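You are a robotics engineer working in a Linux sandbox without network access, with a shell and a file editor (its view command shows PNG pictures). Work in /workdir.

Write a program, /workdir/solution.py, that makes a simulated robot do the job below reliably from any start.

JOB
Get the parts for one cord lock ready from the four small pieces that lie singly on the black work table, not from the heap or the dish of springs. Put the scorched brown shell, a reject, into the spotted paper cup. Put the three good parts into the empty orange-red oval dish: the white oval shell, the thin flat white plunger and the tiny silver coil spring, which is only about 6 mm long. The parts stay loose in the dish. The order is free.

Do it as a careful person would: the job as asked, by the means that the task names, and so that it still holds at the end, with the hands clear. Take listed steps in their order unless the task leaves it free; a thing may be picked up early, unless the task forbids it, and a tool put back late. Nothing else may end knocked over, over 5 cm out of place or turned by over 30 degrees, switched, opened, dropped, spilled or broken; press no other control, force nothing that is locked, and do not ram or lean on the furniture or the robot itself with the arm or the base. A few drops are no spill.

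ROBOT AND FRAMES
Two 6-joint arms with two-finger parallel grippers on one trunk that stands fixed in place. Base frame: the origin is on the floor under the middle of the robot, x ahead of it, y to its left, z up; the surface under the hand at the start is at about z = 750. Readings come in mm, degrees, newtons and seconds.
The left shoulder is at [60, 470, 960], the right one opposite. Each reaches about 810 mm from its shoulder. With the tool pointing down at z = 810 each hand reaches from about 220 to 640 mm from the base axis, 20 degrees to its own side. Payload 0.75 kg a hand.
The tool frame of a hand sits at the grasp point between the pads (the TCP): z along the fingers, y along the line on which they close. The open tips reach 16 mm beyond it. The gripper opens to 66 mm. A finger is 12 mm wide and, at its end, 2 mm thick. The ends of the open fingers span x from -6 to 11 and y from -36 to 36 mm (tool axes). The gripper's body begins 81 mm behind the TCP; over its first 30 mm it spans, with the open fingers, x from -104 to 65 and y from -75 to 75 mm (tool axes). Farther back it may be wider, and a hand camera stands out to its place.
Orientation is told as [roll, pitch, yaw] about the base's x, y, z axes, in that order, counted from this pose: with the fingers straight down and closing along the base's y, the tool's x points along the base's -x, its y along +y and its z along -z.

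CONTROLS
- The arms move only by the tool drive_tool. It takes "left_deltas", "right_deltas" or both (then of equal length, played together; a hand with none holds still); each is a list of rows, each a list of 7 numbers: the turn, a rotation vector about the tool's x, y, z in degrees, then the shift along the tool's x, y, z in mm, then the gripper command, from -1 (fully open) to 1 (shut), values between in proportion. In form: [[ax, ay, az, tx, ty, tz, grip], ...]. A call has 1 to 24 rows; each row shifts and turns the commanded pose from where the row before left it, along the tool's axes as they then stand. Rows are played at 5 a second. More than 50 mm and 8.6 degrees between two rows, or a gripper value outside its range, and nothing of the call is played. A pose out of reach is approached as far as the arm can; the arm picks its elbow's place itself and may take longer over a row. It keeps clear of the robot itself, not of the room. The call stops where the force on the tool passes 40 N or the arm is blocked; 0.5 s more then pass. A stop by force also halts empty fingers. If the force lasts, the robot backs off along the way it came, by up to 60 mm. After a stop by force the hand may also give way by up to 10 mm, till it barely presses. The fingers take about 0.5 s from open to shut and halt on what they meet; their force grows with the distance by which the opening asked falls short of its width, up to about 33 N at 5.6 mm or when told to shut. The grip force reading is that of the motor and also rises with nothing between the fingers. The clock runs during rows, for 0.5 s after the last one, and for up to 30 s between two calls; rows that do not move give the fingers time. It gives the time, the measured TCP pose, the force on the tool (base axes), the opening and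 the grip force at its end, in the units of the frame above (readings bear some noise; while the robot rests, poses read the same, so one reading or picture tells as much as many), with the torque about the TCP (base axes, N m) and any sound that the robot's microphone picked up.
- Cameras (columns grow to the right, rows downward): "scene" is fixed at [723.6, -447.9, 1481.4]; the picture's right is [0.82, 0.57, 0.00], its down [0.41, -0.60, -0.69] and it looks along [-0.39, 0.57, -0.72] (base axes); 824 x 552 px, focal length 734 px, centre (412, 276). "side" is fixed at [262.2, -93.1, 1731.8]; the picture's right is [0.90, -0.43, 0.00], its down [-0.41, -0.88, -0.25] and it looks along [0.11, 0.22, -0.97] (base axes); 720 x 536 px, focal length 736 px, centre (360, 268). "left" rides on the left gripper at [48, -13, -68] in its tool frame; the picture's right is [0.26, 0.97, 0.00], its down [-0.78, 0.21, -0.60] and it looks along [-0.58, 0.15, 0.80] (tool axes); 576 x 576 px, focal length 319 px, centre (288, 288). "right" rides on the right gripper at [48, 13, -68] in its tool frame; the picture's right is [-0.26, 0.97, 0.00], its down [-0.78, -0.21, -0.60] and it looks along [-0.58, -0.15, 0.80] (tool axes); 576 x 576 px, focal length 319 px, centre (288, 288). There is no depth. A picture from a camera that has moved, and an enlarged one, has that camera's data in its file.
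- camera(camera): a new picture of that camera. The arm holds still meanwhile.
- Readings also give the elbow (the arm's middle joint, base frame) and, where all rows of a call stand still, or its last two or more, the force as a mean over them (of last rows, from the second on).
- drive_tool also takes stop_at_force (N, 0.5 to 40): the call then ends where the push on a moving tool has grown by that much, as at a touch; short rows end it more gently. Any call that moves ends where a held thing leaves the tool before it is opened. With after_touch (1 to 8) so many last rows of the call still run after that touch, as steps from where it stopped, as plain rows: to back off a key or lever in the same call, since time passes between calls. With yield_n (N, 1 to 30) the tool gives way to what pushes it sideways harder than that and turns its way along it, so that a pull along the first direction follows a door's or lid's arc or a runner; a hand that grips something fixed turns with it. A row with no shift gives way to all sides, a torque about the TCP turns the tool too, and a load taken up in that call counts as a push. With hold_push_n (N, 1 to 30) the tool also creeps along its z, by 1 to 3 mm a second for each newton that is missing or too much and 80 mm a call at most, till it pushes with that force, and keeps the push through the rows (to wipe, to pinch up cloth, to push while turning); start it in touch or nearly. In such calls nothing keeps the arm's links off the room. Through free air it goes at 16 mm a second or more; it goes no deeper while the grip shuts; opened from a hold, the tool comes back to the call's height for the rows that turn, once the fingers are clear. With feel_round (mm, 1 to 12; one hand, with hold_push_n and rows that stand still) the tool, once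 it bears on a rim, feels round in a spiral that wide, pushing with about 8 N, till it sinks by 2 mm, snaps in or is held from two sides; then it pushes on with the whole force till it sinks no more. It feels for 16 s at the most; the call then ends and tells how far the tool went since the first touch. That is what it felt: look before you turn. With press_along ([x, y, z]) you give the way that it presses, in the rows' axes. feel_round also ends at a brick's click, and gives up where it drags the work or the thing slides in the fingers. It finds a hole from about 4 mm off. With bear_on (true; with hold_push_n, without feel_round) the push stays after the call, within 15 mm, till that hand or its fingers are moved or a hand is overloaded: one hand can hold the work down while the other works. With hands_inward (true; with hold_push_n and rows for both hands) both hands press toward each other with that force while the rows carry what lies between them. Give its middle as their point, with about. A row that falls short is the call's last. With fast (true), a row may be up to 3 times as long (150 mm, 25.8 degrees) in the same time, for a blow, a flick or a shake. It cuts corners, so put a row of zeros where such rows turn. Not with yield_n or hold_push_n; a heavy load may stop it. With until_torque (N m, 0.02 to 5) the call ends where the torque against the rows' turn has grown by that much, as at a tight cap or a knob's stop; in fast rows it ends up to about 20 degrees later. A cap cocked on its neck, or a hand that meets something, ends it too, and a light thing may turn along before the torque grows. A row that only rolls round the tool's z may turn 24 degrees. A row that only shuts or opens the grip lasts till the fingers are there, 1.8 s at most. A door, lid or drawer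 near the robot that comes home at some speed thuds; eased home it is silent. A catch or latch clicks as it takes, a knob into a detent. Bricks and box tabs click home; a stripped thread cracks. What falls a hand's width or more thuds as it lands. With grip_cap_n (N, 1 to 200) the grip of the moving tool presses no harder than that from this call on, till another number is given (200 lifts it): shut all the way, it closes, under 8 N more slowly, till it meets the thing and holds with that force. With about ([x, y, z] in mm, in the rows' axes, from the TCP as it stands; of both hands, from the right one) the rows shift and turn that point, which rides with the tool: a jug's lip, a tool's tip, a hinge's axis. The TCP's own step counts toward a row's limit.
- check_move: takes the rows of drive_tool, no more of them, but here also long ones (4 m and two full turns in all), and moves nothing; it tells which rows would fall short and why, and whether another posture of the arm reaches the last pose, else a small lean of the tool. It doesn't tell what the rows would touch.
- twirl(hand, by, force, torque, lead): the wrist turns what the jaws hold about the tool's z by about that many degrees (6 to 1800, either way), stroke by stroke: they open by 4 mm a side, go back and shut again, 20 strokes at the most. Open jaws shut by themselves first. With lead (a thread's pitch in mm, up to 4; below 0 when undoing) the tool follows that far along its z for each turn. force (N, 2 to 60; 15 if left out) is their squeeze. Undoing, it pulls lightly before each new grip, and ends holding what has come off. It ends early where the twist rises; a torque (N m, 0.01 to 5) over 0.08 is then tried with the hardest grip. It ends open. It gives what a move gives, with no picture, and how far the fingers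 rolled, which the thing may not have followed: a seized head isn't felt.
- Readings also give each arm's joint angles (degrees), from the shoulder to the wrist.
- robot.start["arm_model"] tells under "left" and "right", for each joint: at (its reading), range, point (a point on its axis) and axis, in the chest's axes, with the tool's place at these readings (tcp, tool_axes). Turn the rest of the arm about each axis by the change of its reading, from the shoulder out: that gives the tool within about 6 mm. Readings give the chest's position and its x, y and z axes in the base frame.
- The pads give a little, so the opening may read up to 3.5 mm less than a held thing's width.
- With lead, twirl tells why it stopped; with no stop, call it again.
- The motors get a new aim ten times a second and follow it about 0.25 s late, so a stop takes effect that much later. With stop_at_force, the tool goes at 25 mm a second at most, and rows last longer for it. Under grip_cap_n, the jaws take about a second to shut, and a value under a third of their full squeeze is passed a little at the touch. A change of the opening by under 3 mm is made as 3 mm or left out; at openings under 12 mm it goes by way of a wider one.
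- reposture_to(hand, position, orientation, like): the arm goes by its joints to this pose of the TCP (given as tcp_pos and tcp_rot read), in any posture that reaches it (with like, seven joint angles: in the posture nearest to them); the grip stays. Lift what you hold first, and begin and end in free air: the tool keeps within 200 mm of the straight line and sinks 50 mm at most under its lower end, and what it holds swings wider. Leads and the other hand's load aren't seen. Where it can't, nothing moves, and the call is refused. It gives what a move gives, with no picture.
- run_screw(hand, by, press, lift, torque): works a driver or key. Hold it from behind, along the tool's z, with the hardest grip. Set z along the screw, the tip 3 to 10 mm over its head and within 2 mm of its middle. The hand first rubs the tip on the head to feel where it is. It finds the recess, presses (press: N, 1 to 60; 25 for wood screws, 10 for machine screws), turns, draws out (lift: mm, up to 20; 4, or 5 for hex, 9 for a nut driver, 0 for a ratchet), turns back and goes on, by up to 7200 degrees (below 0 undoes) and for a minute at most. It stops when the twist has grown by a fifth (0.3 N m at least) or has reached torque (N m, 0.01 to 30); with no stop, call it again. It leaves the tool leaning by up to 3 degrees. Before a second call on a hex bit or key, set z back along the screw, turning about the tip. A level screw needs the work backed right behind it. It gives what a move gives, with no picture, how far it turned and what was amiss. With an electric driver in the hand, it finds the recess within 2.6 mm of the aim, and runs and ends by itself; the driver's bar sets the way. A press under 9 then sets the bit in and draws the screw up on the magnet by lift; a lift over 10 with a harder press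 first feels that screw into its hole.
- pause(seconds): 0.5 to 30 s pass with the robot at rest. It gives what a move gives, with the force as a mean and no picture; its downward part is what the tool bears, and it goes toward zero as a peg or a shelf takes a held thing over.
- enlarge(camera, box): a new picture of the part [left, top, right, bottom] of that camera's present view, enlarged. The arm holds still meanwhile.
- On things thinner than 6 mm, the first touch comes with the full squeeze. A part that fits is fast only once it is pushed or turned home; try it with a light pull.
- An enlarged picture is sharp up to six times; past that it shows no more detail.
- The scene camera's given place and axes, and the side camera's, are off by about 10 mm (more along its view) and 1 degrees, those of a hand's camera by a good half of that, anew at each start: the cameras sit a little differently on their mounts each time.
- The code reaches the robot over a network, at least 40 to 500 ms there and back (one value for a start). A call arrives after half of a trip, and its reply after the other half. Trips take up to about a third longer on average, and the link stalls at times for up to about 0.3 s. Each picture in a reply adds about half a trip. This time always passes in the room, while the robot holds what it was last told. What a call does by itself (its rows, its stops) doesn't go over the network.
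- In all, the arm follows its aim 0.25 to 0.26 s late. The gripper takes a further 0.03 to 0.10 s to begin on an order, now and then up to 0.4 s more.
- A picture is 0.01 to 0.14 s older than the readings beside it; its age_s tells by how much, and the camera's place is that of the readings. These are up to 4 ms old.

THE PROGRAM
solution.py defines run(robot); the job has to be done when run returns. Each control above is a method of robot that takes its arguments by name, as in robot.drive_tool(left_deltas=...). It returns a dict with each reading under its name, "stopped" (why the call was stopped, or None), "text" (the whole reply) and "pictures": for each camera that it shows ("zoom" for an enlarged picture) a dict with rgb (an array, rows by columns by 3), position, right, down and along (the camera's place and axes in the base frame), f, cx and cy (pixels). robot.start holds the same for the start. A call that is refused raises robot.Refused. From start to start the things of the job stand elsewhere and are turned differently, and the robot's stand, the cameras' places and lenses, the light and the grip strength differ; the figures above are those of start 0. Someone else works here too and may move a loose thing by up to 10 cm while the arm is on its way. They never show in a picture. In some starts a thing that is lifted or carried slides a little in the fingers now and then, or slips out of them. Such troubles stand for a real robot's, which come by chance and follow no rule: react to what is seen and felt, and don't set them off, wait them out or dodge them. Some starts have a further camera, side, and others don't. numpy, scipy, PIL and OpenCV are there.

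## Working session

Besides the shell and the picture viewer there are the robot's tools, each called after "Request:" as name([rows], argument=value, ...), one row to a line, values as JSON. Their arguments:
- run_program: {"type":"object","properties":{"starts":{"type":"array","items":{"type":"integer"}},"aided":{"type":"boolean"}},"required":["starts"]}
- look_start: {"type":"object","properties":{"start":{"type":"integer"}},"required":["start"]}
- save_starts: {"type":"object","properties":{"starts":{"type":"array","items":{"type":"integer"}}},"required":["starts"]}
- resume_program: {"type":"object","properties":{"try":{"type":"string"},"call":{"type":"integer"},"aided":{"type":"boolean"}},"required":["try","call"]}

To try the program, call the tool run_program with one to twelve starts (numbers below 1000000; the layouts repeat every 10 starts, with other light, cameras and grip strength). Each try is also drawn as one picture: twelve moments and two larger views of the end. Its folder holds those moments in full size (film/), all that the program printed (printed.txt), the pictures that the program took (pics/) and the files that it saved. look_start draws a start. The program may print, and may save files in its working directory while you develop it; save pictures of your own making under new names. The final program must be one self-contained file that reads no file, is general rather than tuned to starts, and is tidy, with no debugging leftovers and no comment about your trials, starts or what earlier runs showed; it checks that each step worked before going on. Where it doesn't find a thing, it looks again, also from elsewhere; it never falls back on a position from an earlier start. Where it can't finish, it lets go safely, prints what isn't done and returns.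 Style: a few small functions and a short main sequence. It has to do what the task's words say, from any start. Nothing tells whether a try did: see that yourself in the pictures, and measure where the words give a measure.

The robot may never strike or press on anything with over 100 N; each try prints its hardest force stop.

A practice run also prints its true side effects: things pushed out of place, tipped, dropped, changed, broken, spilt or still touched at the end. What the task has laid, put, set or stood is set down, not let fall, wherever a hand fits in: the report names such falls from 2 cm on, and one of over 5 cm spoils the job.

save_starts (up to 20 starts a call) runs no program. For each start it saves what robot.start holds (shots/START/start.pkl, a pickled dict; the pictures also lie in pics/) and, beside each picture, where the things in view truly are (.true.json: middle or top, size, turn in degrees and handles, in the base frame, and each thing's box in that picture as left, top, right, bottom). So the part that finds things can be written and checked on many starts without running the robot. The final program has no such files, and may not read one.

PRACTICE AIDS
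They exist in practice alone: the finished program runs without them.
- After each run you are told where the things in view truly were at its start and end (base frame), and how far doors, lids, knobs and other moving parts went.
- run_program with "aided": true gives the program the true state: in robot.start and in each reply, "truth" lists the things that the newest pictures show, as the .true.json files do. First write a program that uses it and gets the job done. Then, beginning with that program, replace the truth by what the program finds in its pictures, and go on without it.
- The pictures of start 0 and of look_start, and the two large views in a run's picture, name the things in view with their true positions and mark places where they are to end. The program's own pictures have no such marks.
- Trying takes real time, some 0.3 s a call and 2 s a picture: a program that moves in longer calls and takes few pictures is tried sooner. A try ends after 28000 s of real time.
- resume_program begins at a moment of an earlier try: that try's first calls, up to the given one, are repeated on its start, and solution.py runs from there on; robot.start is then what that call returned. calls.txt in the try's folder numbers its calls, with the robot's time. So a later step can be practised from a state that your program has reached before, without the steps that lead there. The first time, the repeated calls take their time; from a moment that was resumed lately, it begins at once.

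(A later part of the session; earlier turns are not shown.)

View /workdir/pics/m_scene_0.png

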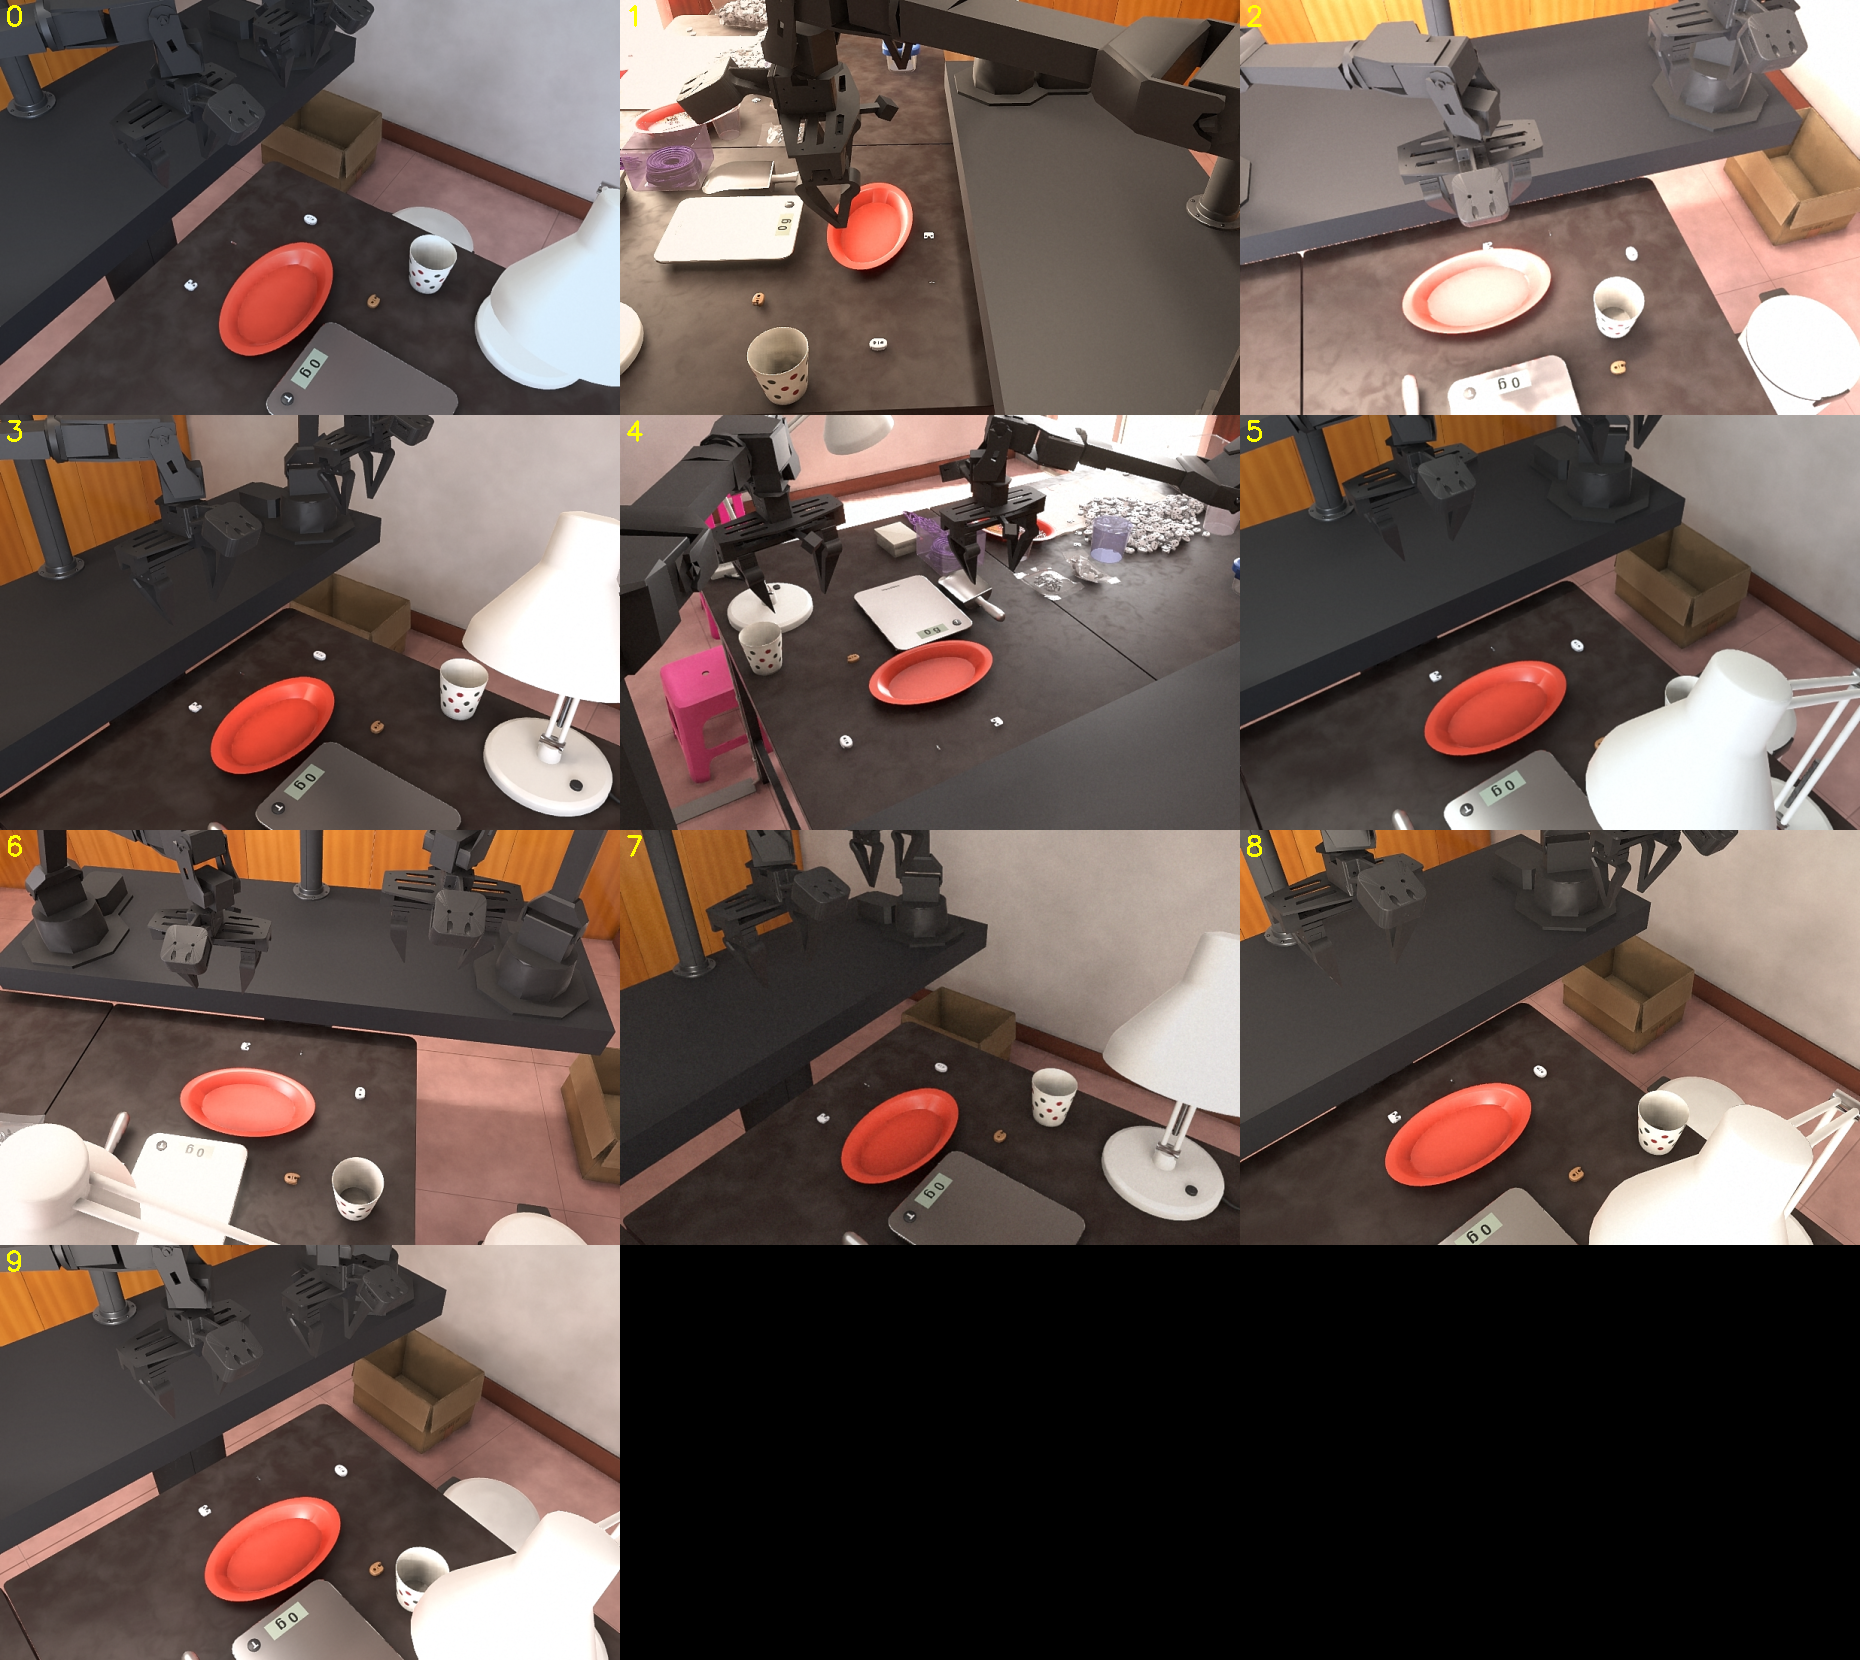

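View /workdir/pics/m_right_0.png

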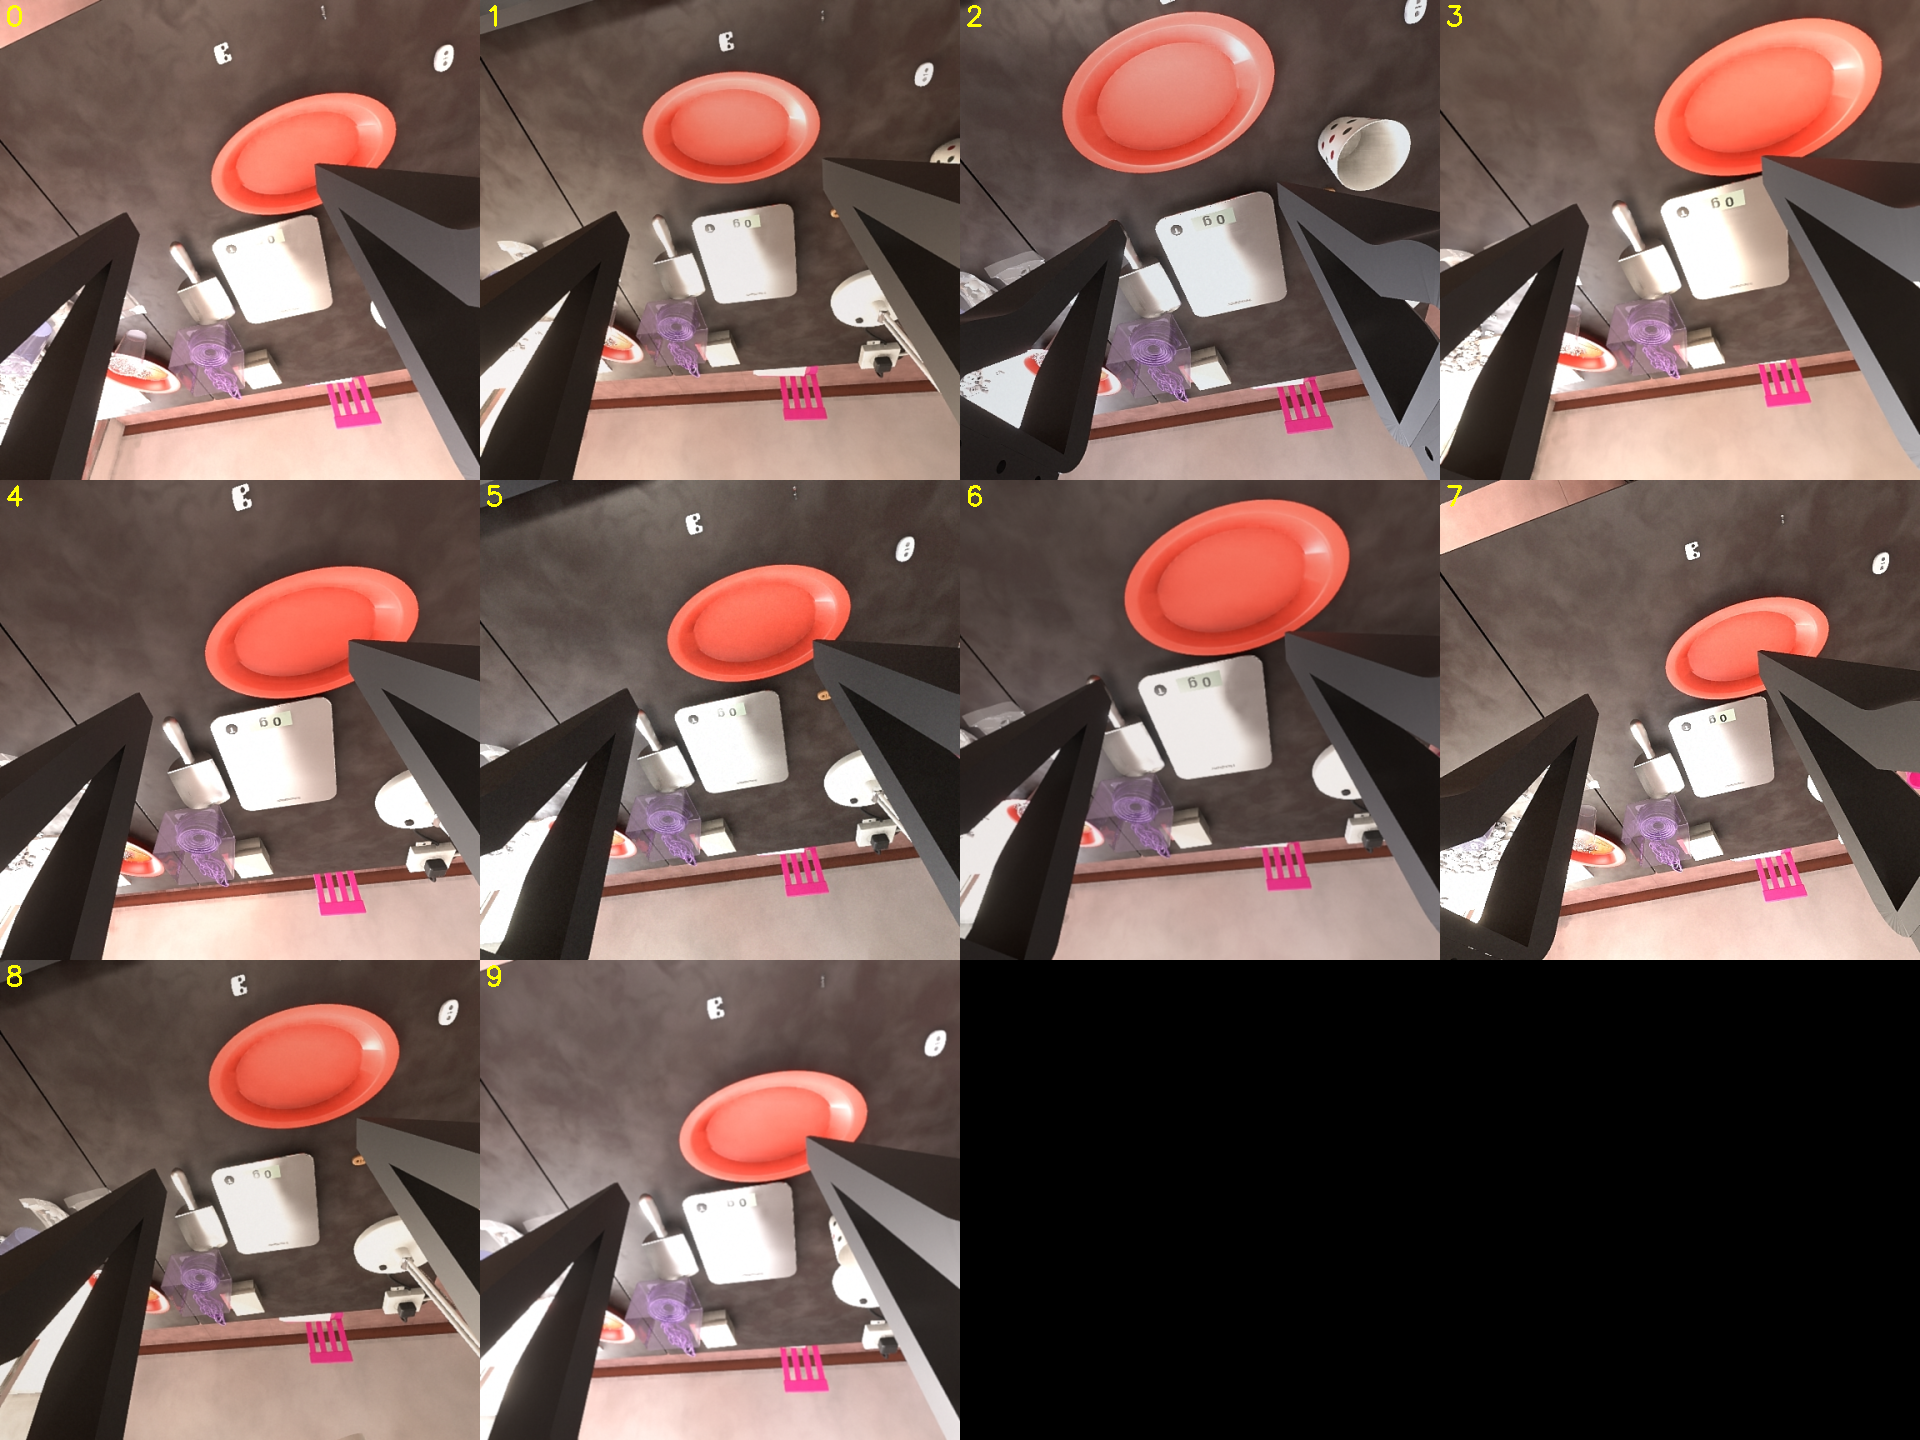

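View /workdir/pics/m_left_0.png

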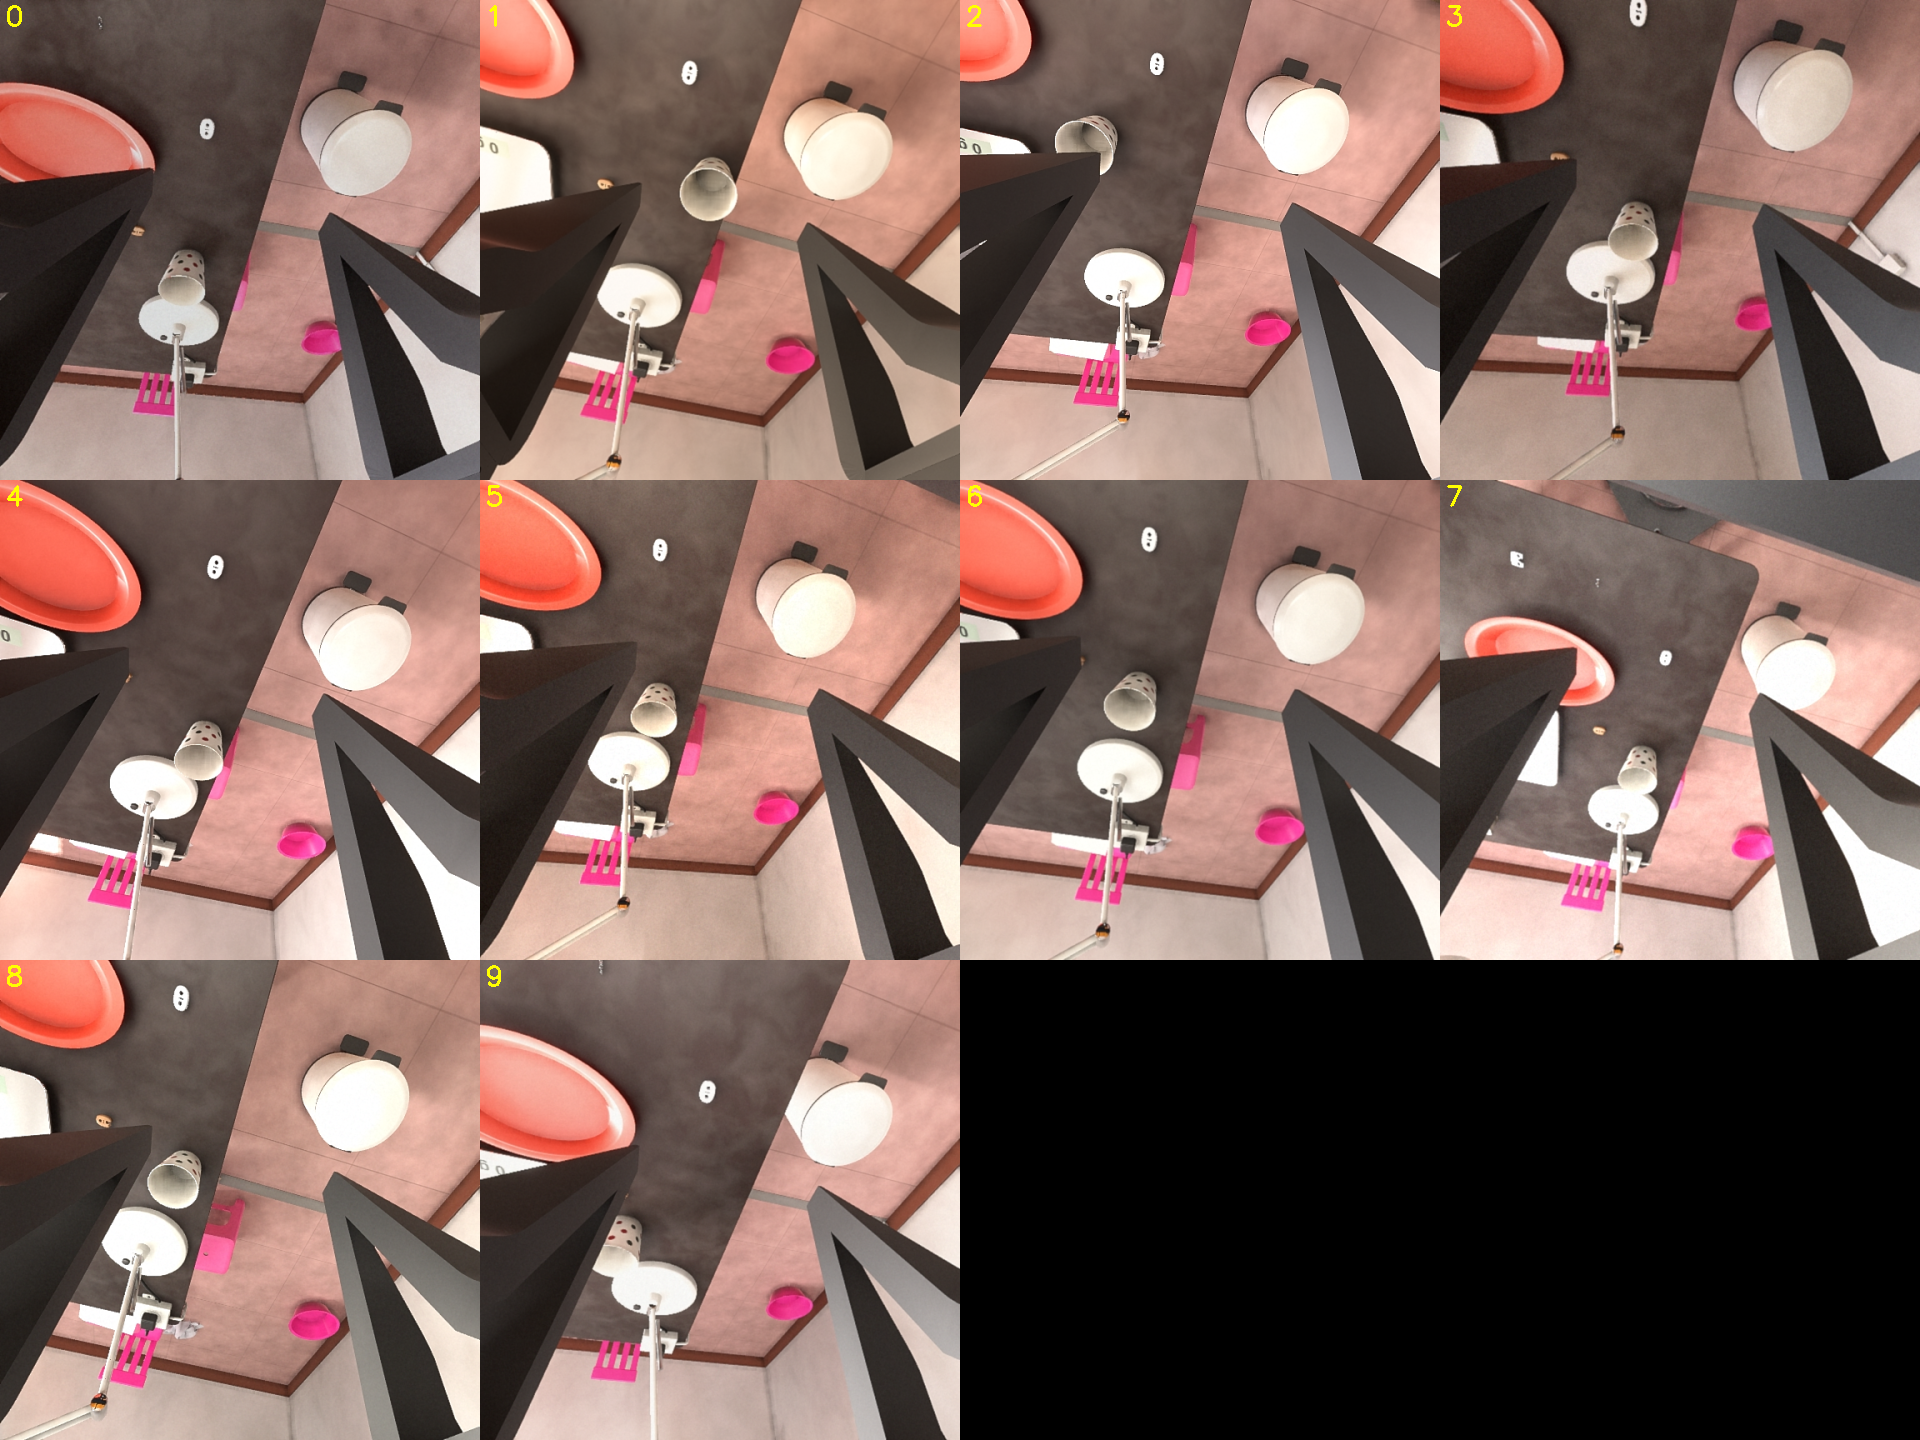

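View /workdir/pics/m_side_0.png

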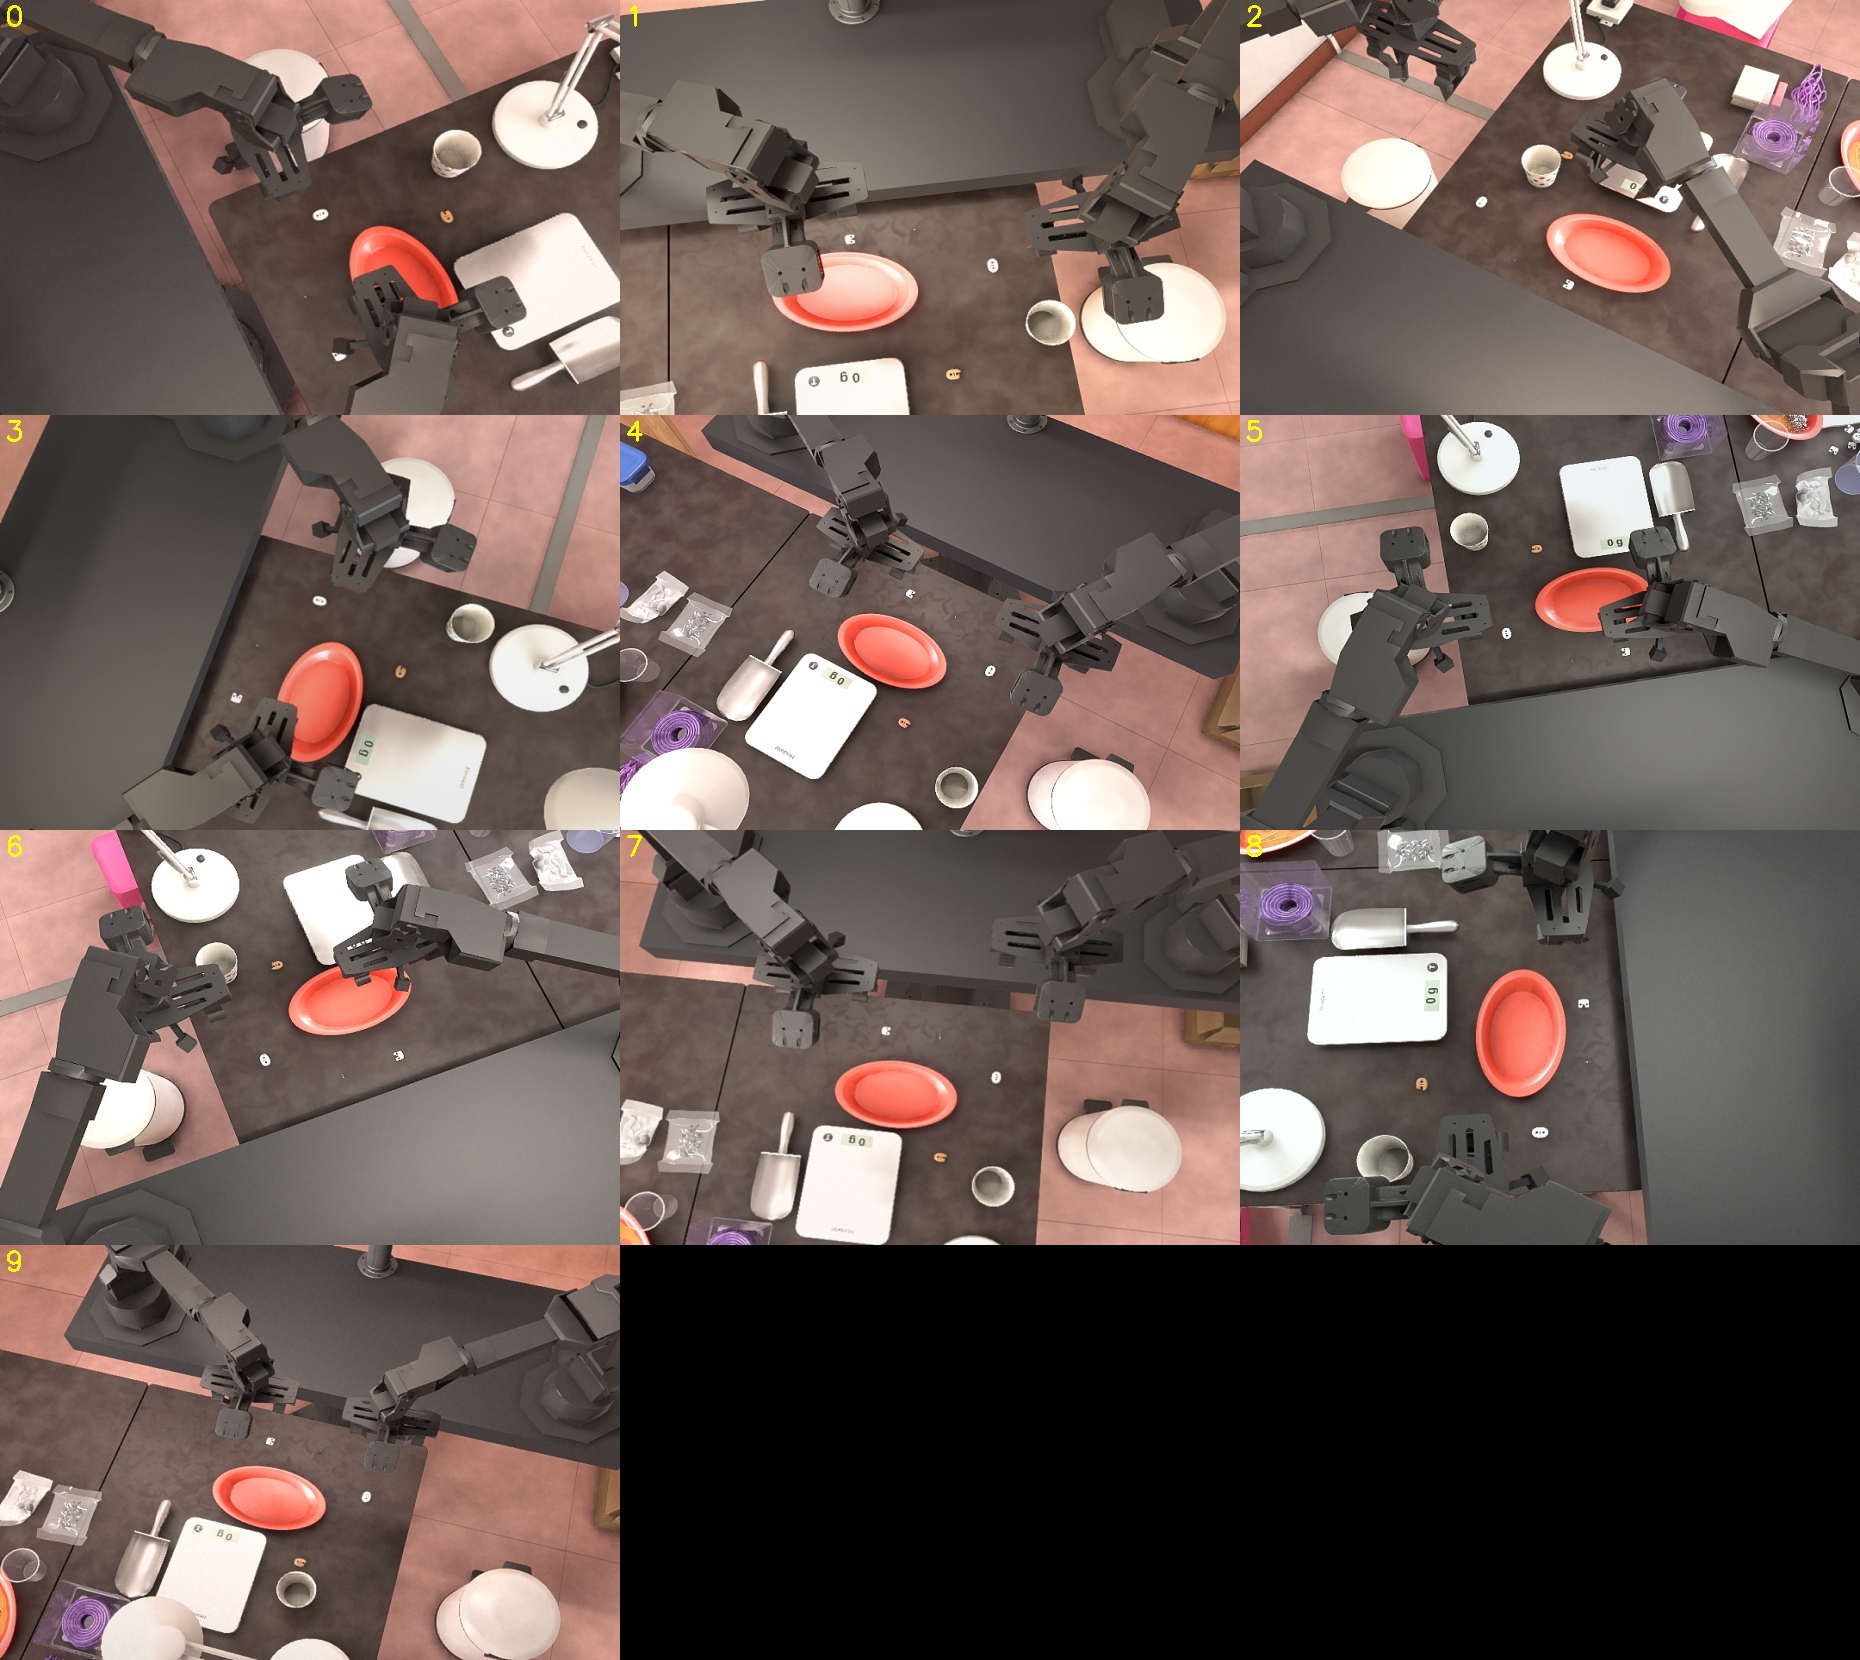

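```bash
cd /workdir; cat > camrel.py <<'E'
import pickle, numpy as np
from scipy.spatial.transform import Rotation as R
np.set_printoptions(precision=3,suppress=True,linewidth=200)
R0=np.diag([-1.,1,-1])
for s in range(20):
    d=pickle.load(open(f'shots/{s}/start.pkl','rb'))
    for h in ['left','right']:
        Rt=R.from_euler('xyz',d[h+'_tcp_rot'],degrees=True).as_matrix()@R0
        p=d['pictures'][h]
        print(s,h,Rt.T@(p['position']-d[h+'_tcp_pos']),Rt.T@p['right'],Rt.T@p['along'])
E
python3 camrel.py
```

```text
0 left [ 46.63  -13.291 -67.675] [ 0.256  0.967 -0.001] [-0.576  0.153  0.803]
0 right [ 47.371  12.812 -67.385] [-0.256  0.967 -0.001] [-0.577 -0.152  0.802]
1 left [ 46.974 -11.927 -67.859] [0.256 0.967 0.001] [-0.577  0.153  0.802]
1 right [ 47.632  12.854 -67.914] [-0.256  0.967  0.001] [-0.577 -0.153  0.802]
2 left [ 47.175 -11.344 -67.933] [0.255 0.967 0.001] [-0.577  0.152  0.802]
2 right [ 43.793  11.892 -61.592] [-0.257  0.966 -0.   ] [-0.578 -0.153  0.802]
3 left [ 47.271 -11.23  -67.352] [0.256 0.967 0.001] [-0.576  0.152  0.803]
3 right [ 48.054  12.51  -67.661] [-0.255  0.967  0.001] [-0.577 -0.153  0.803]
4 left [ 47.793 -11.763 -67.827] [ 0.256  0.967 -0.001] [-0.575  0.153  0.804]
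4 right [ 48.07   12.754 -67.944] [-0.257  0.967  0.001] [-0.575 -0.153  0.804]
5 left [ 47.19  -11.429 -67.472] [ 0.256  0.967 -0.001] [-0.577  0.154  0.802]
5 right [ 47.95   12.755 -67.828] [-0.256  0.967 -0.002] [-0.577 -0.152  0.803]
6 left [ 48.489 -12.812 -67.394] [0.254 0.967 0.001] [-0.577  0.151  0.803]
6 right [ 47.769  12.256 -67.741] [-0.257  0.966 -0.001] [-0.577 -0.153  0.802]
7 left [ 48.074 -11.808 -67.872] [0.256 0.967 0.002] [-0.577  0.152  0.802]
7 right [ 48.209  12.576 -67.761] [-0.256  0.967  0.001] [-0.577 -0.154  0.802]
8 left [ 47.085 -14.027 -67.585] [ 0.256  0.967 -0.001] [-0.576  0.153  0.803]
8 right [ 47.012  12.07  -67.963] [-0.257  0.967 -0.   ] [-0.575 -0.152  0.804]
9 left [ 46.349 -12.673 -67.614] [ 0.256  0.967 -0.001] [-0.577  0.153  0.802]
9 right [ 47.347  12.977 -67.411] [-0.257  0.967 -0.001] [-0.577 -0.153  0.802]
10 left [ 47.054 -11.392 -67.678] [0.258 0.966 0.001] [-0.578  0.153  0.802]
10 right [ 47.95   12.793 -67.681] [-0.254  0.967  0.   ] [-0.579 -0.152  0.801]
11 left [ 46.153 -12.53  -67.348] [0.255 0.967 0.001] [-0.577  0.151  0.803]
11 right [ 47.524  13.039 -67.634] [-0.257  0.966  0.001] [-0.577 -0.154  0.802]
12 left [ 47.354 -11.547 -67.514] [ 0.255  0.967 -0.   ] [-0.578  0.153  0.802]
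12 right [ 48.167  12.858 -67.644] [-0.257  0.966 -0.001] [-0.578 -0.153  0.802]
13 left [ 48.47  -12.531 -67.252] [ 0.255  0.967 -0.001] [-0.577  0.153  0.802]
13 right [ 47.848  12.26  -67.422] [-0.256  0.967 -0.001] [-0.577 -0.152  0.802]
14 left [ 47.089 -12.565 -67.336] [ 0.257  0.967 -0.001] [-0.577  0.154  0.802]
14 right [ 47.648  12.739 -67.653] [-0.254  0.967 -0.001] [-0.578 -0.151  0.802]
15 left [ 48.915 -12.679 -67.72 ] [0.256 0.967 0.   ] [-0.576  0.152  0.803]
15 right [ 47.848  12.26  -67.422] [-0.257  0.966  0.   ] [-0.576 -0.153  0.803]
16 left [ 47.392 -11.71  -67.694] [ 0.254  0.967 -0.   ] [-0.577  0.152  0.802]
16 right [ 47.755  12.591 -67.786] [-0.256  0.967  0.001] [-0.576 -0.153  0.803]
17 left [ 47.629 -13.276 -67.494] [ 0.258  0.966 -0.001] [-0.576  0.155  0.803]
17 right [ 47.366  12.594 -67.402] [-0.255  0.967 -0.   ] [-0.578 -0.152  0.802]
18 left [ 48.186 -13.729 -67.672] [0.257 0.966 0.001] [-0.578  0.153  0.802]
18 right [ 47.051  12.091 -67.681] [-0.255  0.967  0.001] [-0.577 -0.153  0.802]
19 left [ 46.669 -11.991 -67.603] [ 0.256  0.967 -0.001] [-0.576  0.153  0.803]
19 right [ 47.636  12.792 -67.672] [-0.256  0.967  0.   ] [-0.576 -0.153  0.803]
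```

```bash
cd /workdir; mkdir -p dev; cat > dev/base.py <<'E'
import numpy as np, cv2, pickle
from scipy.spatial.transform import Rotation as Rot
np.set_printoptions(precision=1,suppress=True,linewidth=200)
DOWN=np.diag([-1.,1,-1])
def rot_of(e): return Rot.from_euler('xyz',e,degrees=True).as_matrix()@DOWN
def eul(R): return Rot.from_matrix(R@DOWN).as_euler('xyz',degrees=True)
LOG=[]
class Arm:
    def __init__(s,robot,h):
        s.robot,s.h=robot,h; s.take(robot.start); s.cp,s.cR=s.p.copy(),s.R.copy(); s.g=-1
    def take(s,r):
        s.r=r; s.p=np.array(r[s.h+'_tcp_pos']); s.R=rot_of(r[s.h+'_tcp_rot']); s.f=np.array(r[s.h+'_force']); s.w=r[s.h+'_gripper_width']
    def rows(s,p,R,g,step=30,hold=0):
        rv=Rot.from_matrix(s.cR.T@R).as_rotvec(degrees=True)
        n=int(max(1,np.ceil(np.linalg.norm(p-s.cp)/step),np.ceil(np.linalg.norm(rv)/7)))
        rows=[];Rc=s.cR
        for i in range(n):
            rows.append([*(rv/n),*(Rc.T@(p-s.cp)/n),g]); Rc=Rc@Rot.from_rotvec(rv/n,degrees=True).as_matrix()
        return [[float(v) for v in r] for r in rows]+[[0,0,0,0,0,0,g]]*hold
    def go(s,p=None,R=None,g=None,step=30,hold=0,tag='',**kw):
        p=s.cp if p is None else np.array(p,float); R=s.cR if R is None else R; g=s.g if g is None else g
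        r=s.robot.drive_tool(**{s.h+'_deltas':s.rows(p,R,g,step,hold)},**kw)
        s.cp,s.cR,s.g=p,R,g; s.take(r)
        print(tag,'t',r['time'],'cmd',p,eul(R),'got',s.p,eul(s.R),'err',s.p-p,'f',s.f,'w',s.w,r[s.h+'_finger_force'],r['stopped'],list(r['pictures']))
        LOG.append((tag,s.h,p,R,g,r))
        return r
E
cat > dev/e1.py <<'E'
def run(robot):
    a=Arm(robot,'right')
    r=a.go(); print(r['text']); print([k for k in r])
    a.go()
    for g in (-0.5,0,0.3,0.6,0.8,1,-1):
        a.go(g=g,tag='grip')
        if g in (0.6,1):
            r=robot.enlarge(camera='right',box=[180,150,380,350]); LOG.append(('zoom','right',0,0,g,r))
            print(r['text'],{k:(v if k!='rgb' else v.shape) for k,v in r['pictures']['zoom'].items()})
    r=robot.enlarge(camera='scene',box=[250,280,390,380]); LOG.append(('zoom','scene',0,0,g,r))
    print(r['text'],{k:(v if k!='rgb' else v.shape) for k,v in r['pictures']['zoom'].items()})
    a.go([290,-20,900],DOWN,0.5)
    a.go([290,-20,850])
    a.go([290,-20,810])
    a.go(hold=3)
    for d in ([1,0,0],[1,0,0],[1,0,0],[2,0,0],[2,0,0],[-2,0,0],[-2,0,0],[-2,0,0],[-2,0,0],[0,2,0],[0,2,0],[0,2,0],[0,-2,0],[0,-2,0],[0,-2,0],[0,0,2],[0,0,2],[0,0,2],[0,0,2],[0,0,-2],[0,0,-2],[0,0,-2],[0,0,-2]):
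        a.go(a.cp+d,tag='small')
    for i in range(16):
        a.go(a.cp+[0,0,-4],tag='down')
        if a.f[2]>20: break
    a.go(a.cp+[0,0,60])
    pickle.dump(LOG,open('log.pkl','wb'))
E
cat dev/base.py dev/e1.py > solution.py
```

```text
(no output)
```

Request:
run_program(starts=[0], aided=true)

```text
start 0: the program ran to its end; ended at 49 s after 56 calls; force stops 0; side effects: none; picture: runs/002_start0/film.png
truly, at the start (base frame, mm): scorched reject shell middle [550.0, 30.0, 754.0], turned 90.0 degrees; spotted paper cup middle [600.0, 116.0, 788.0], turned -15.0 degrees; cord lock shell middle [370.0, 120.0, 754.0], turned 180.0 degrees; orange dish middle [426.0, -56.0, 763.0], turned -89.0 degrees; cord lock plunger middle [290.0, -110.0, 752.0], turned 0.0 degrees; bench scale tare button middle [534.0, -185.0, 769.0], slid to -0.0 (shut 0.0, open 2.0); bench scale middle [620.0, -130.0, 759.0], turned -90.0 degrees; parts scoop middle [598.0, -262.0, 771.0], turned 180.0 degrees
truly, at the end (base frame, mm): scorched reject shell middle [550.0, 30.0, 754.0], turned 90.0 degrees; spotted paper cup middle [600.0, 116.0, 788.0], turned -15.0 degrees; cord lock shell middle [370.0, 120.0, 754.0], turned 180.0 degrees; orange dish middle [426.0, -56.0, 763.0], turned -89.0 degrees; cord lock plunger middle [290.0, -110.0, 752.0], turned 0.0 degrees; small spring middle [288.0, 0.0, 751.0], turned 90.0 degrees; bench scale tare button middle [534.0, -185.0, 769.0], slid to -0.0 (shut 0.0, open 2.0); bench scale middle [620.0, -130.0, 759.0], turned -90.0 degrees; parts scoop middle [598.0, -262.0, 771.0], turned 180.0 degrees
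truly, parts that move: bench scale tare button slides from 0 (shut) to 2 (open) mm: -0 at the start, -0 to -0 on the way, -0 at the end
. 810.] [0. 0. 0.] got [289.3 -20.6 809. ] [-0.7 -0.1 -0.2] err [ 0.3 -0.6 -1. ] f [-2.2 -2.1  1.4] w 16.2 0.1 None []
down t 34.9 cmd [289. -20. 806.] [0. 0. 0.] got [290.3 -19.  809. ] [-0.2 -0.4 -0.2] err [1.3 1.  3. ] f [1.6 3.9 2.5] w 16.2 0.0 None []
down t 35.7 cmd [289. -20. 802.] [0. 0. 0.] got [290.7 -18.1 808.6] [ 0.2 -0.5 -0.2] err [1.7 1.9 6.6] f [1.9 5.6 4.2] w 16.2 0.0 None []
down t 36.6 cmd [289. -20. 798.] [0. 0. 0.] got [291.3 -17.1 805.7] [ 0.4 -0.6 -0.2] err [2.3 2.9 7.7] f [2.3 3.5 4.4] w 16.2 0.1 None []
down t 37.4 cmd [289. -20. 794.] [0. 0. 0.] got [290.8 -17.7 801.1] [ 0.3 -0.6 -0.2] err [1.8 2.3 7.1] f [0.3 0.1 4.1] w 16.2 0.2 None []
down t 38.2 cmd [289. -20. 790.] [0. 0. 0.] got [290.7 -17.8 797.5] [ 0.3 -0.6 -0.2] err [1.7 2.2 7.5] f [1.9 3.7 4.6] w 16.2 0.1 None []
down t 39.1 cmd [289. -20. 786.] [0. 0. 0.] got [290.7 -18.  793. ] [ 0.2 -0.6 -0.2] err [1.7 2.  7. ] f [-0.2  0.9  4.9] w 16.2 0.1 None []
down t 39.9 cmd [289. -20. 782.] [0. 0. 0.] got [291.1 -17.5 789. ] [ 0.3 -0.6 -0.2] err [2.1 2.5 7. ] f [1.2 2.4 5.1] w 16.2 0.0 None []
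down t 40.7 cmd [289. -20. 778.] [0. 0. 0.] got [290.5 -18.6 783.4] [-0.1 -0.4 -0.2] err [1.5 1.4 5.4] f [-4.  -5.8  5. ] w 16.2 0.2 None []
down t 41.5 cmd [289. -20. 774.] [0. 0. 0.] got [291.  -17.7 781.8] [ 0.2 -0.6 -0.2] err [2.  2.3 7.8] f [0.2 1.2 5.4] w 16.2 0.1 None []
down t 42.4 cmd [289. -20. 770.] [0. 0. 0.] got [291.1 -17.4 777.8] [ 0.3 -0.6 -0.2] err [2.1 2.6 7.8] f [1.9 2.1 5.3] w 16.2 0.0 None []
down t 43.2 cmd [289. -20. 766.] [0. 0. 0.] got [291.4 -17.  773.7] [ 0.4 -0.6 -0.2] err [2.4 3.  7.7] f [0.9 4.2 5.2] w 16.2 0.1 None []
down t 44.1 cmd [289. -20. 762.] [0. 0. 0.] got [291.2 -17.5 768.8] [ 0.2 -0.6 -0.2] err [2.2 2.5 6.8] f [0.5 0.  5.2] w 16.2 0.1 None []
down t 45.0 cmd [289. -20. 758.] [0. 0. 0.] got [291.2 -17.8 765.2] [ 0.2 -0.5 -0.2] err [2.2 2.2 7.2] f [ 0.  -1.2  6.1] w 16.2 0.6 None []
down t 45.8 cmd [289. -20. 754.] [0. 0. 0.] got [291.3 -17.5 765.2] [ 0.2 -0.6 -0.2] err [ 2.3  2.5 11.2] f [-2.4 -3.7 13.2] w 16.5 1.6 None []
down t 46.7 cmd [289. -20. 750.] [0. 0. 0.] got [291.  -17.1 765.2] [ 0.3 -0.6 -0.2] err [ 2.   2.9 15.2] f [-5.2 -9.9 17.7] w 17.1 3.9 None []
down t 47.5 cmd [289. -20. 746.] [0. 0. 0.] got [291.1 -16.9 765.2] [ 0.3 -0.6 -0.2] err [ 2.1  3.1 19.2] f [-11.4 -21.7  22.6] w 17.7 5.5 None []
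 t 48.5 cmd [289. -20. 806.] [0. 0. 0.] got [287.7 -24.5 789.6] [-1.6  0.3 -0.2] err [ -1.3  -4.5 -16.4] f [ 1.7  4.3 -7. ] w 16.2 0.0 None []
```

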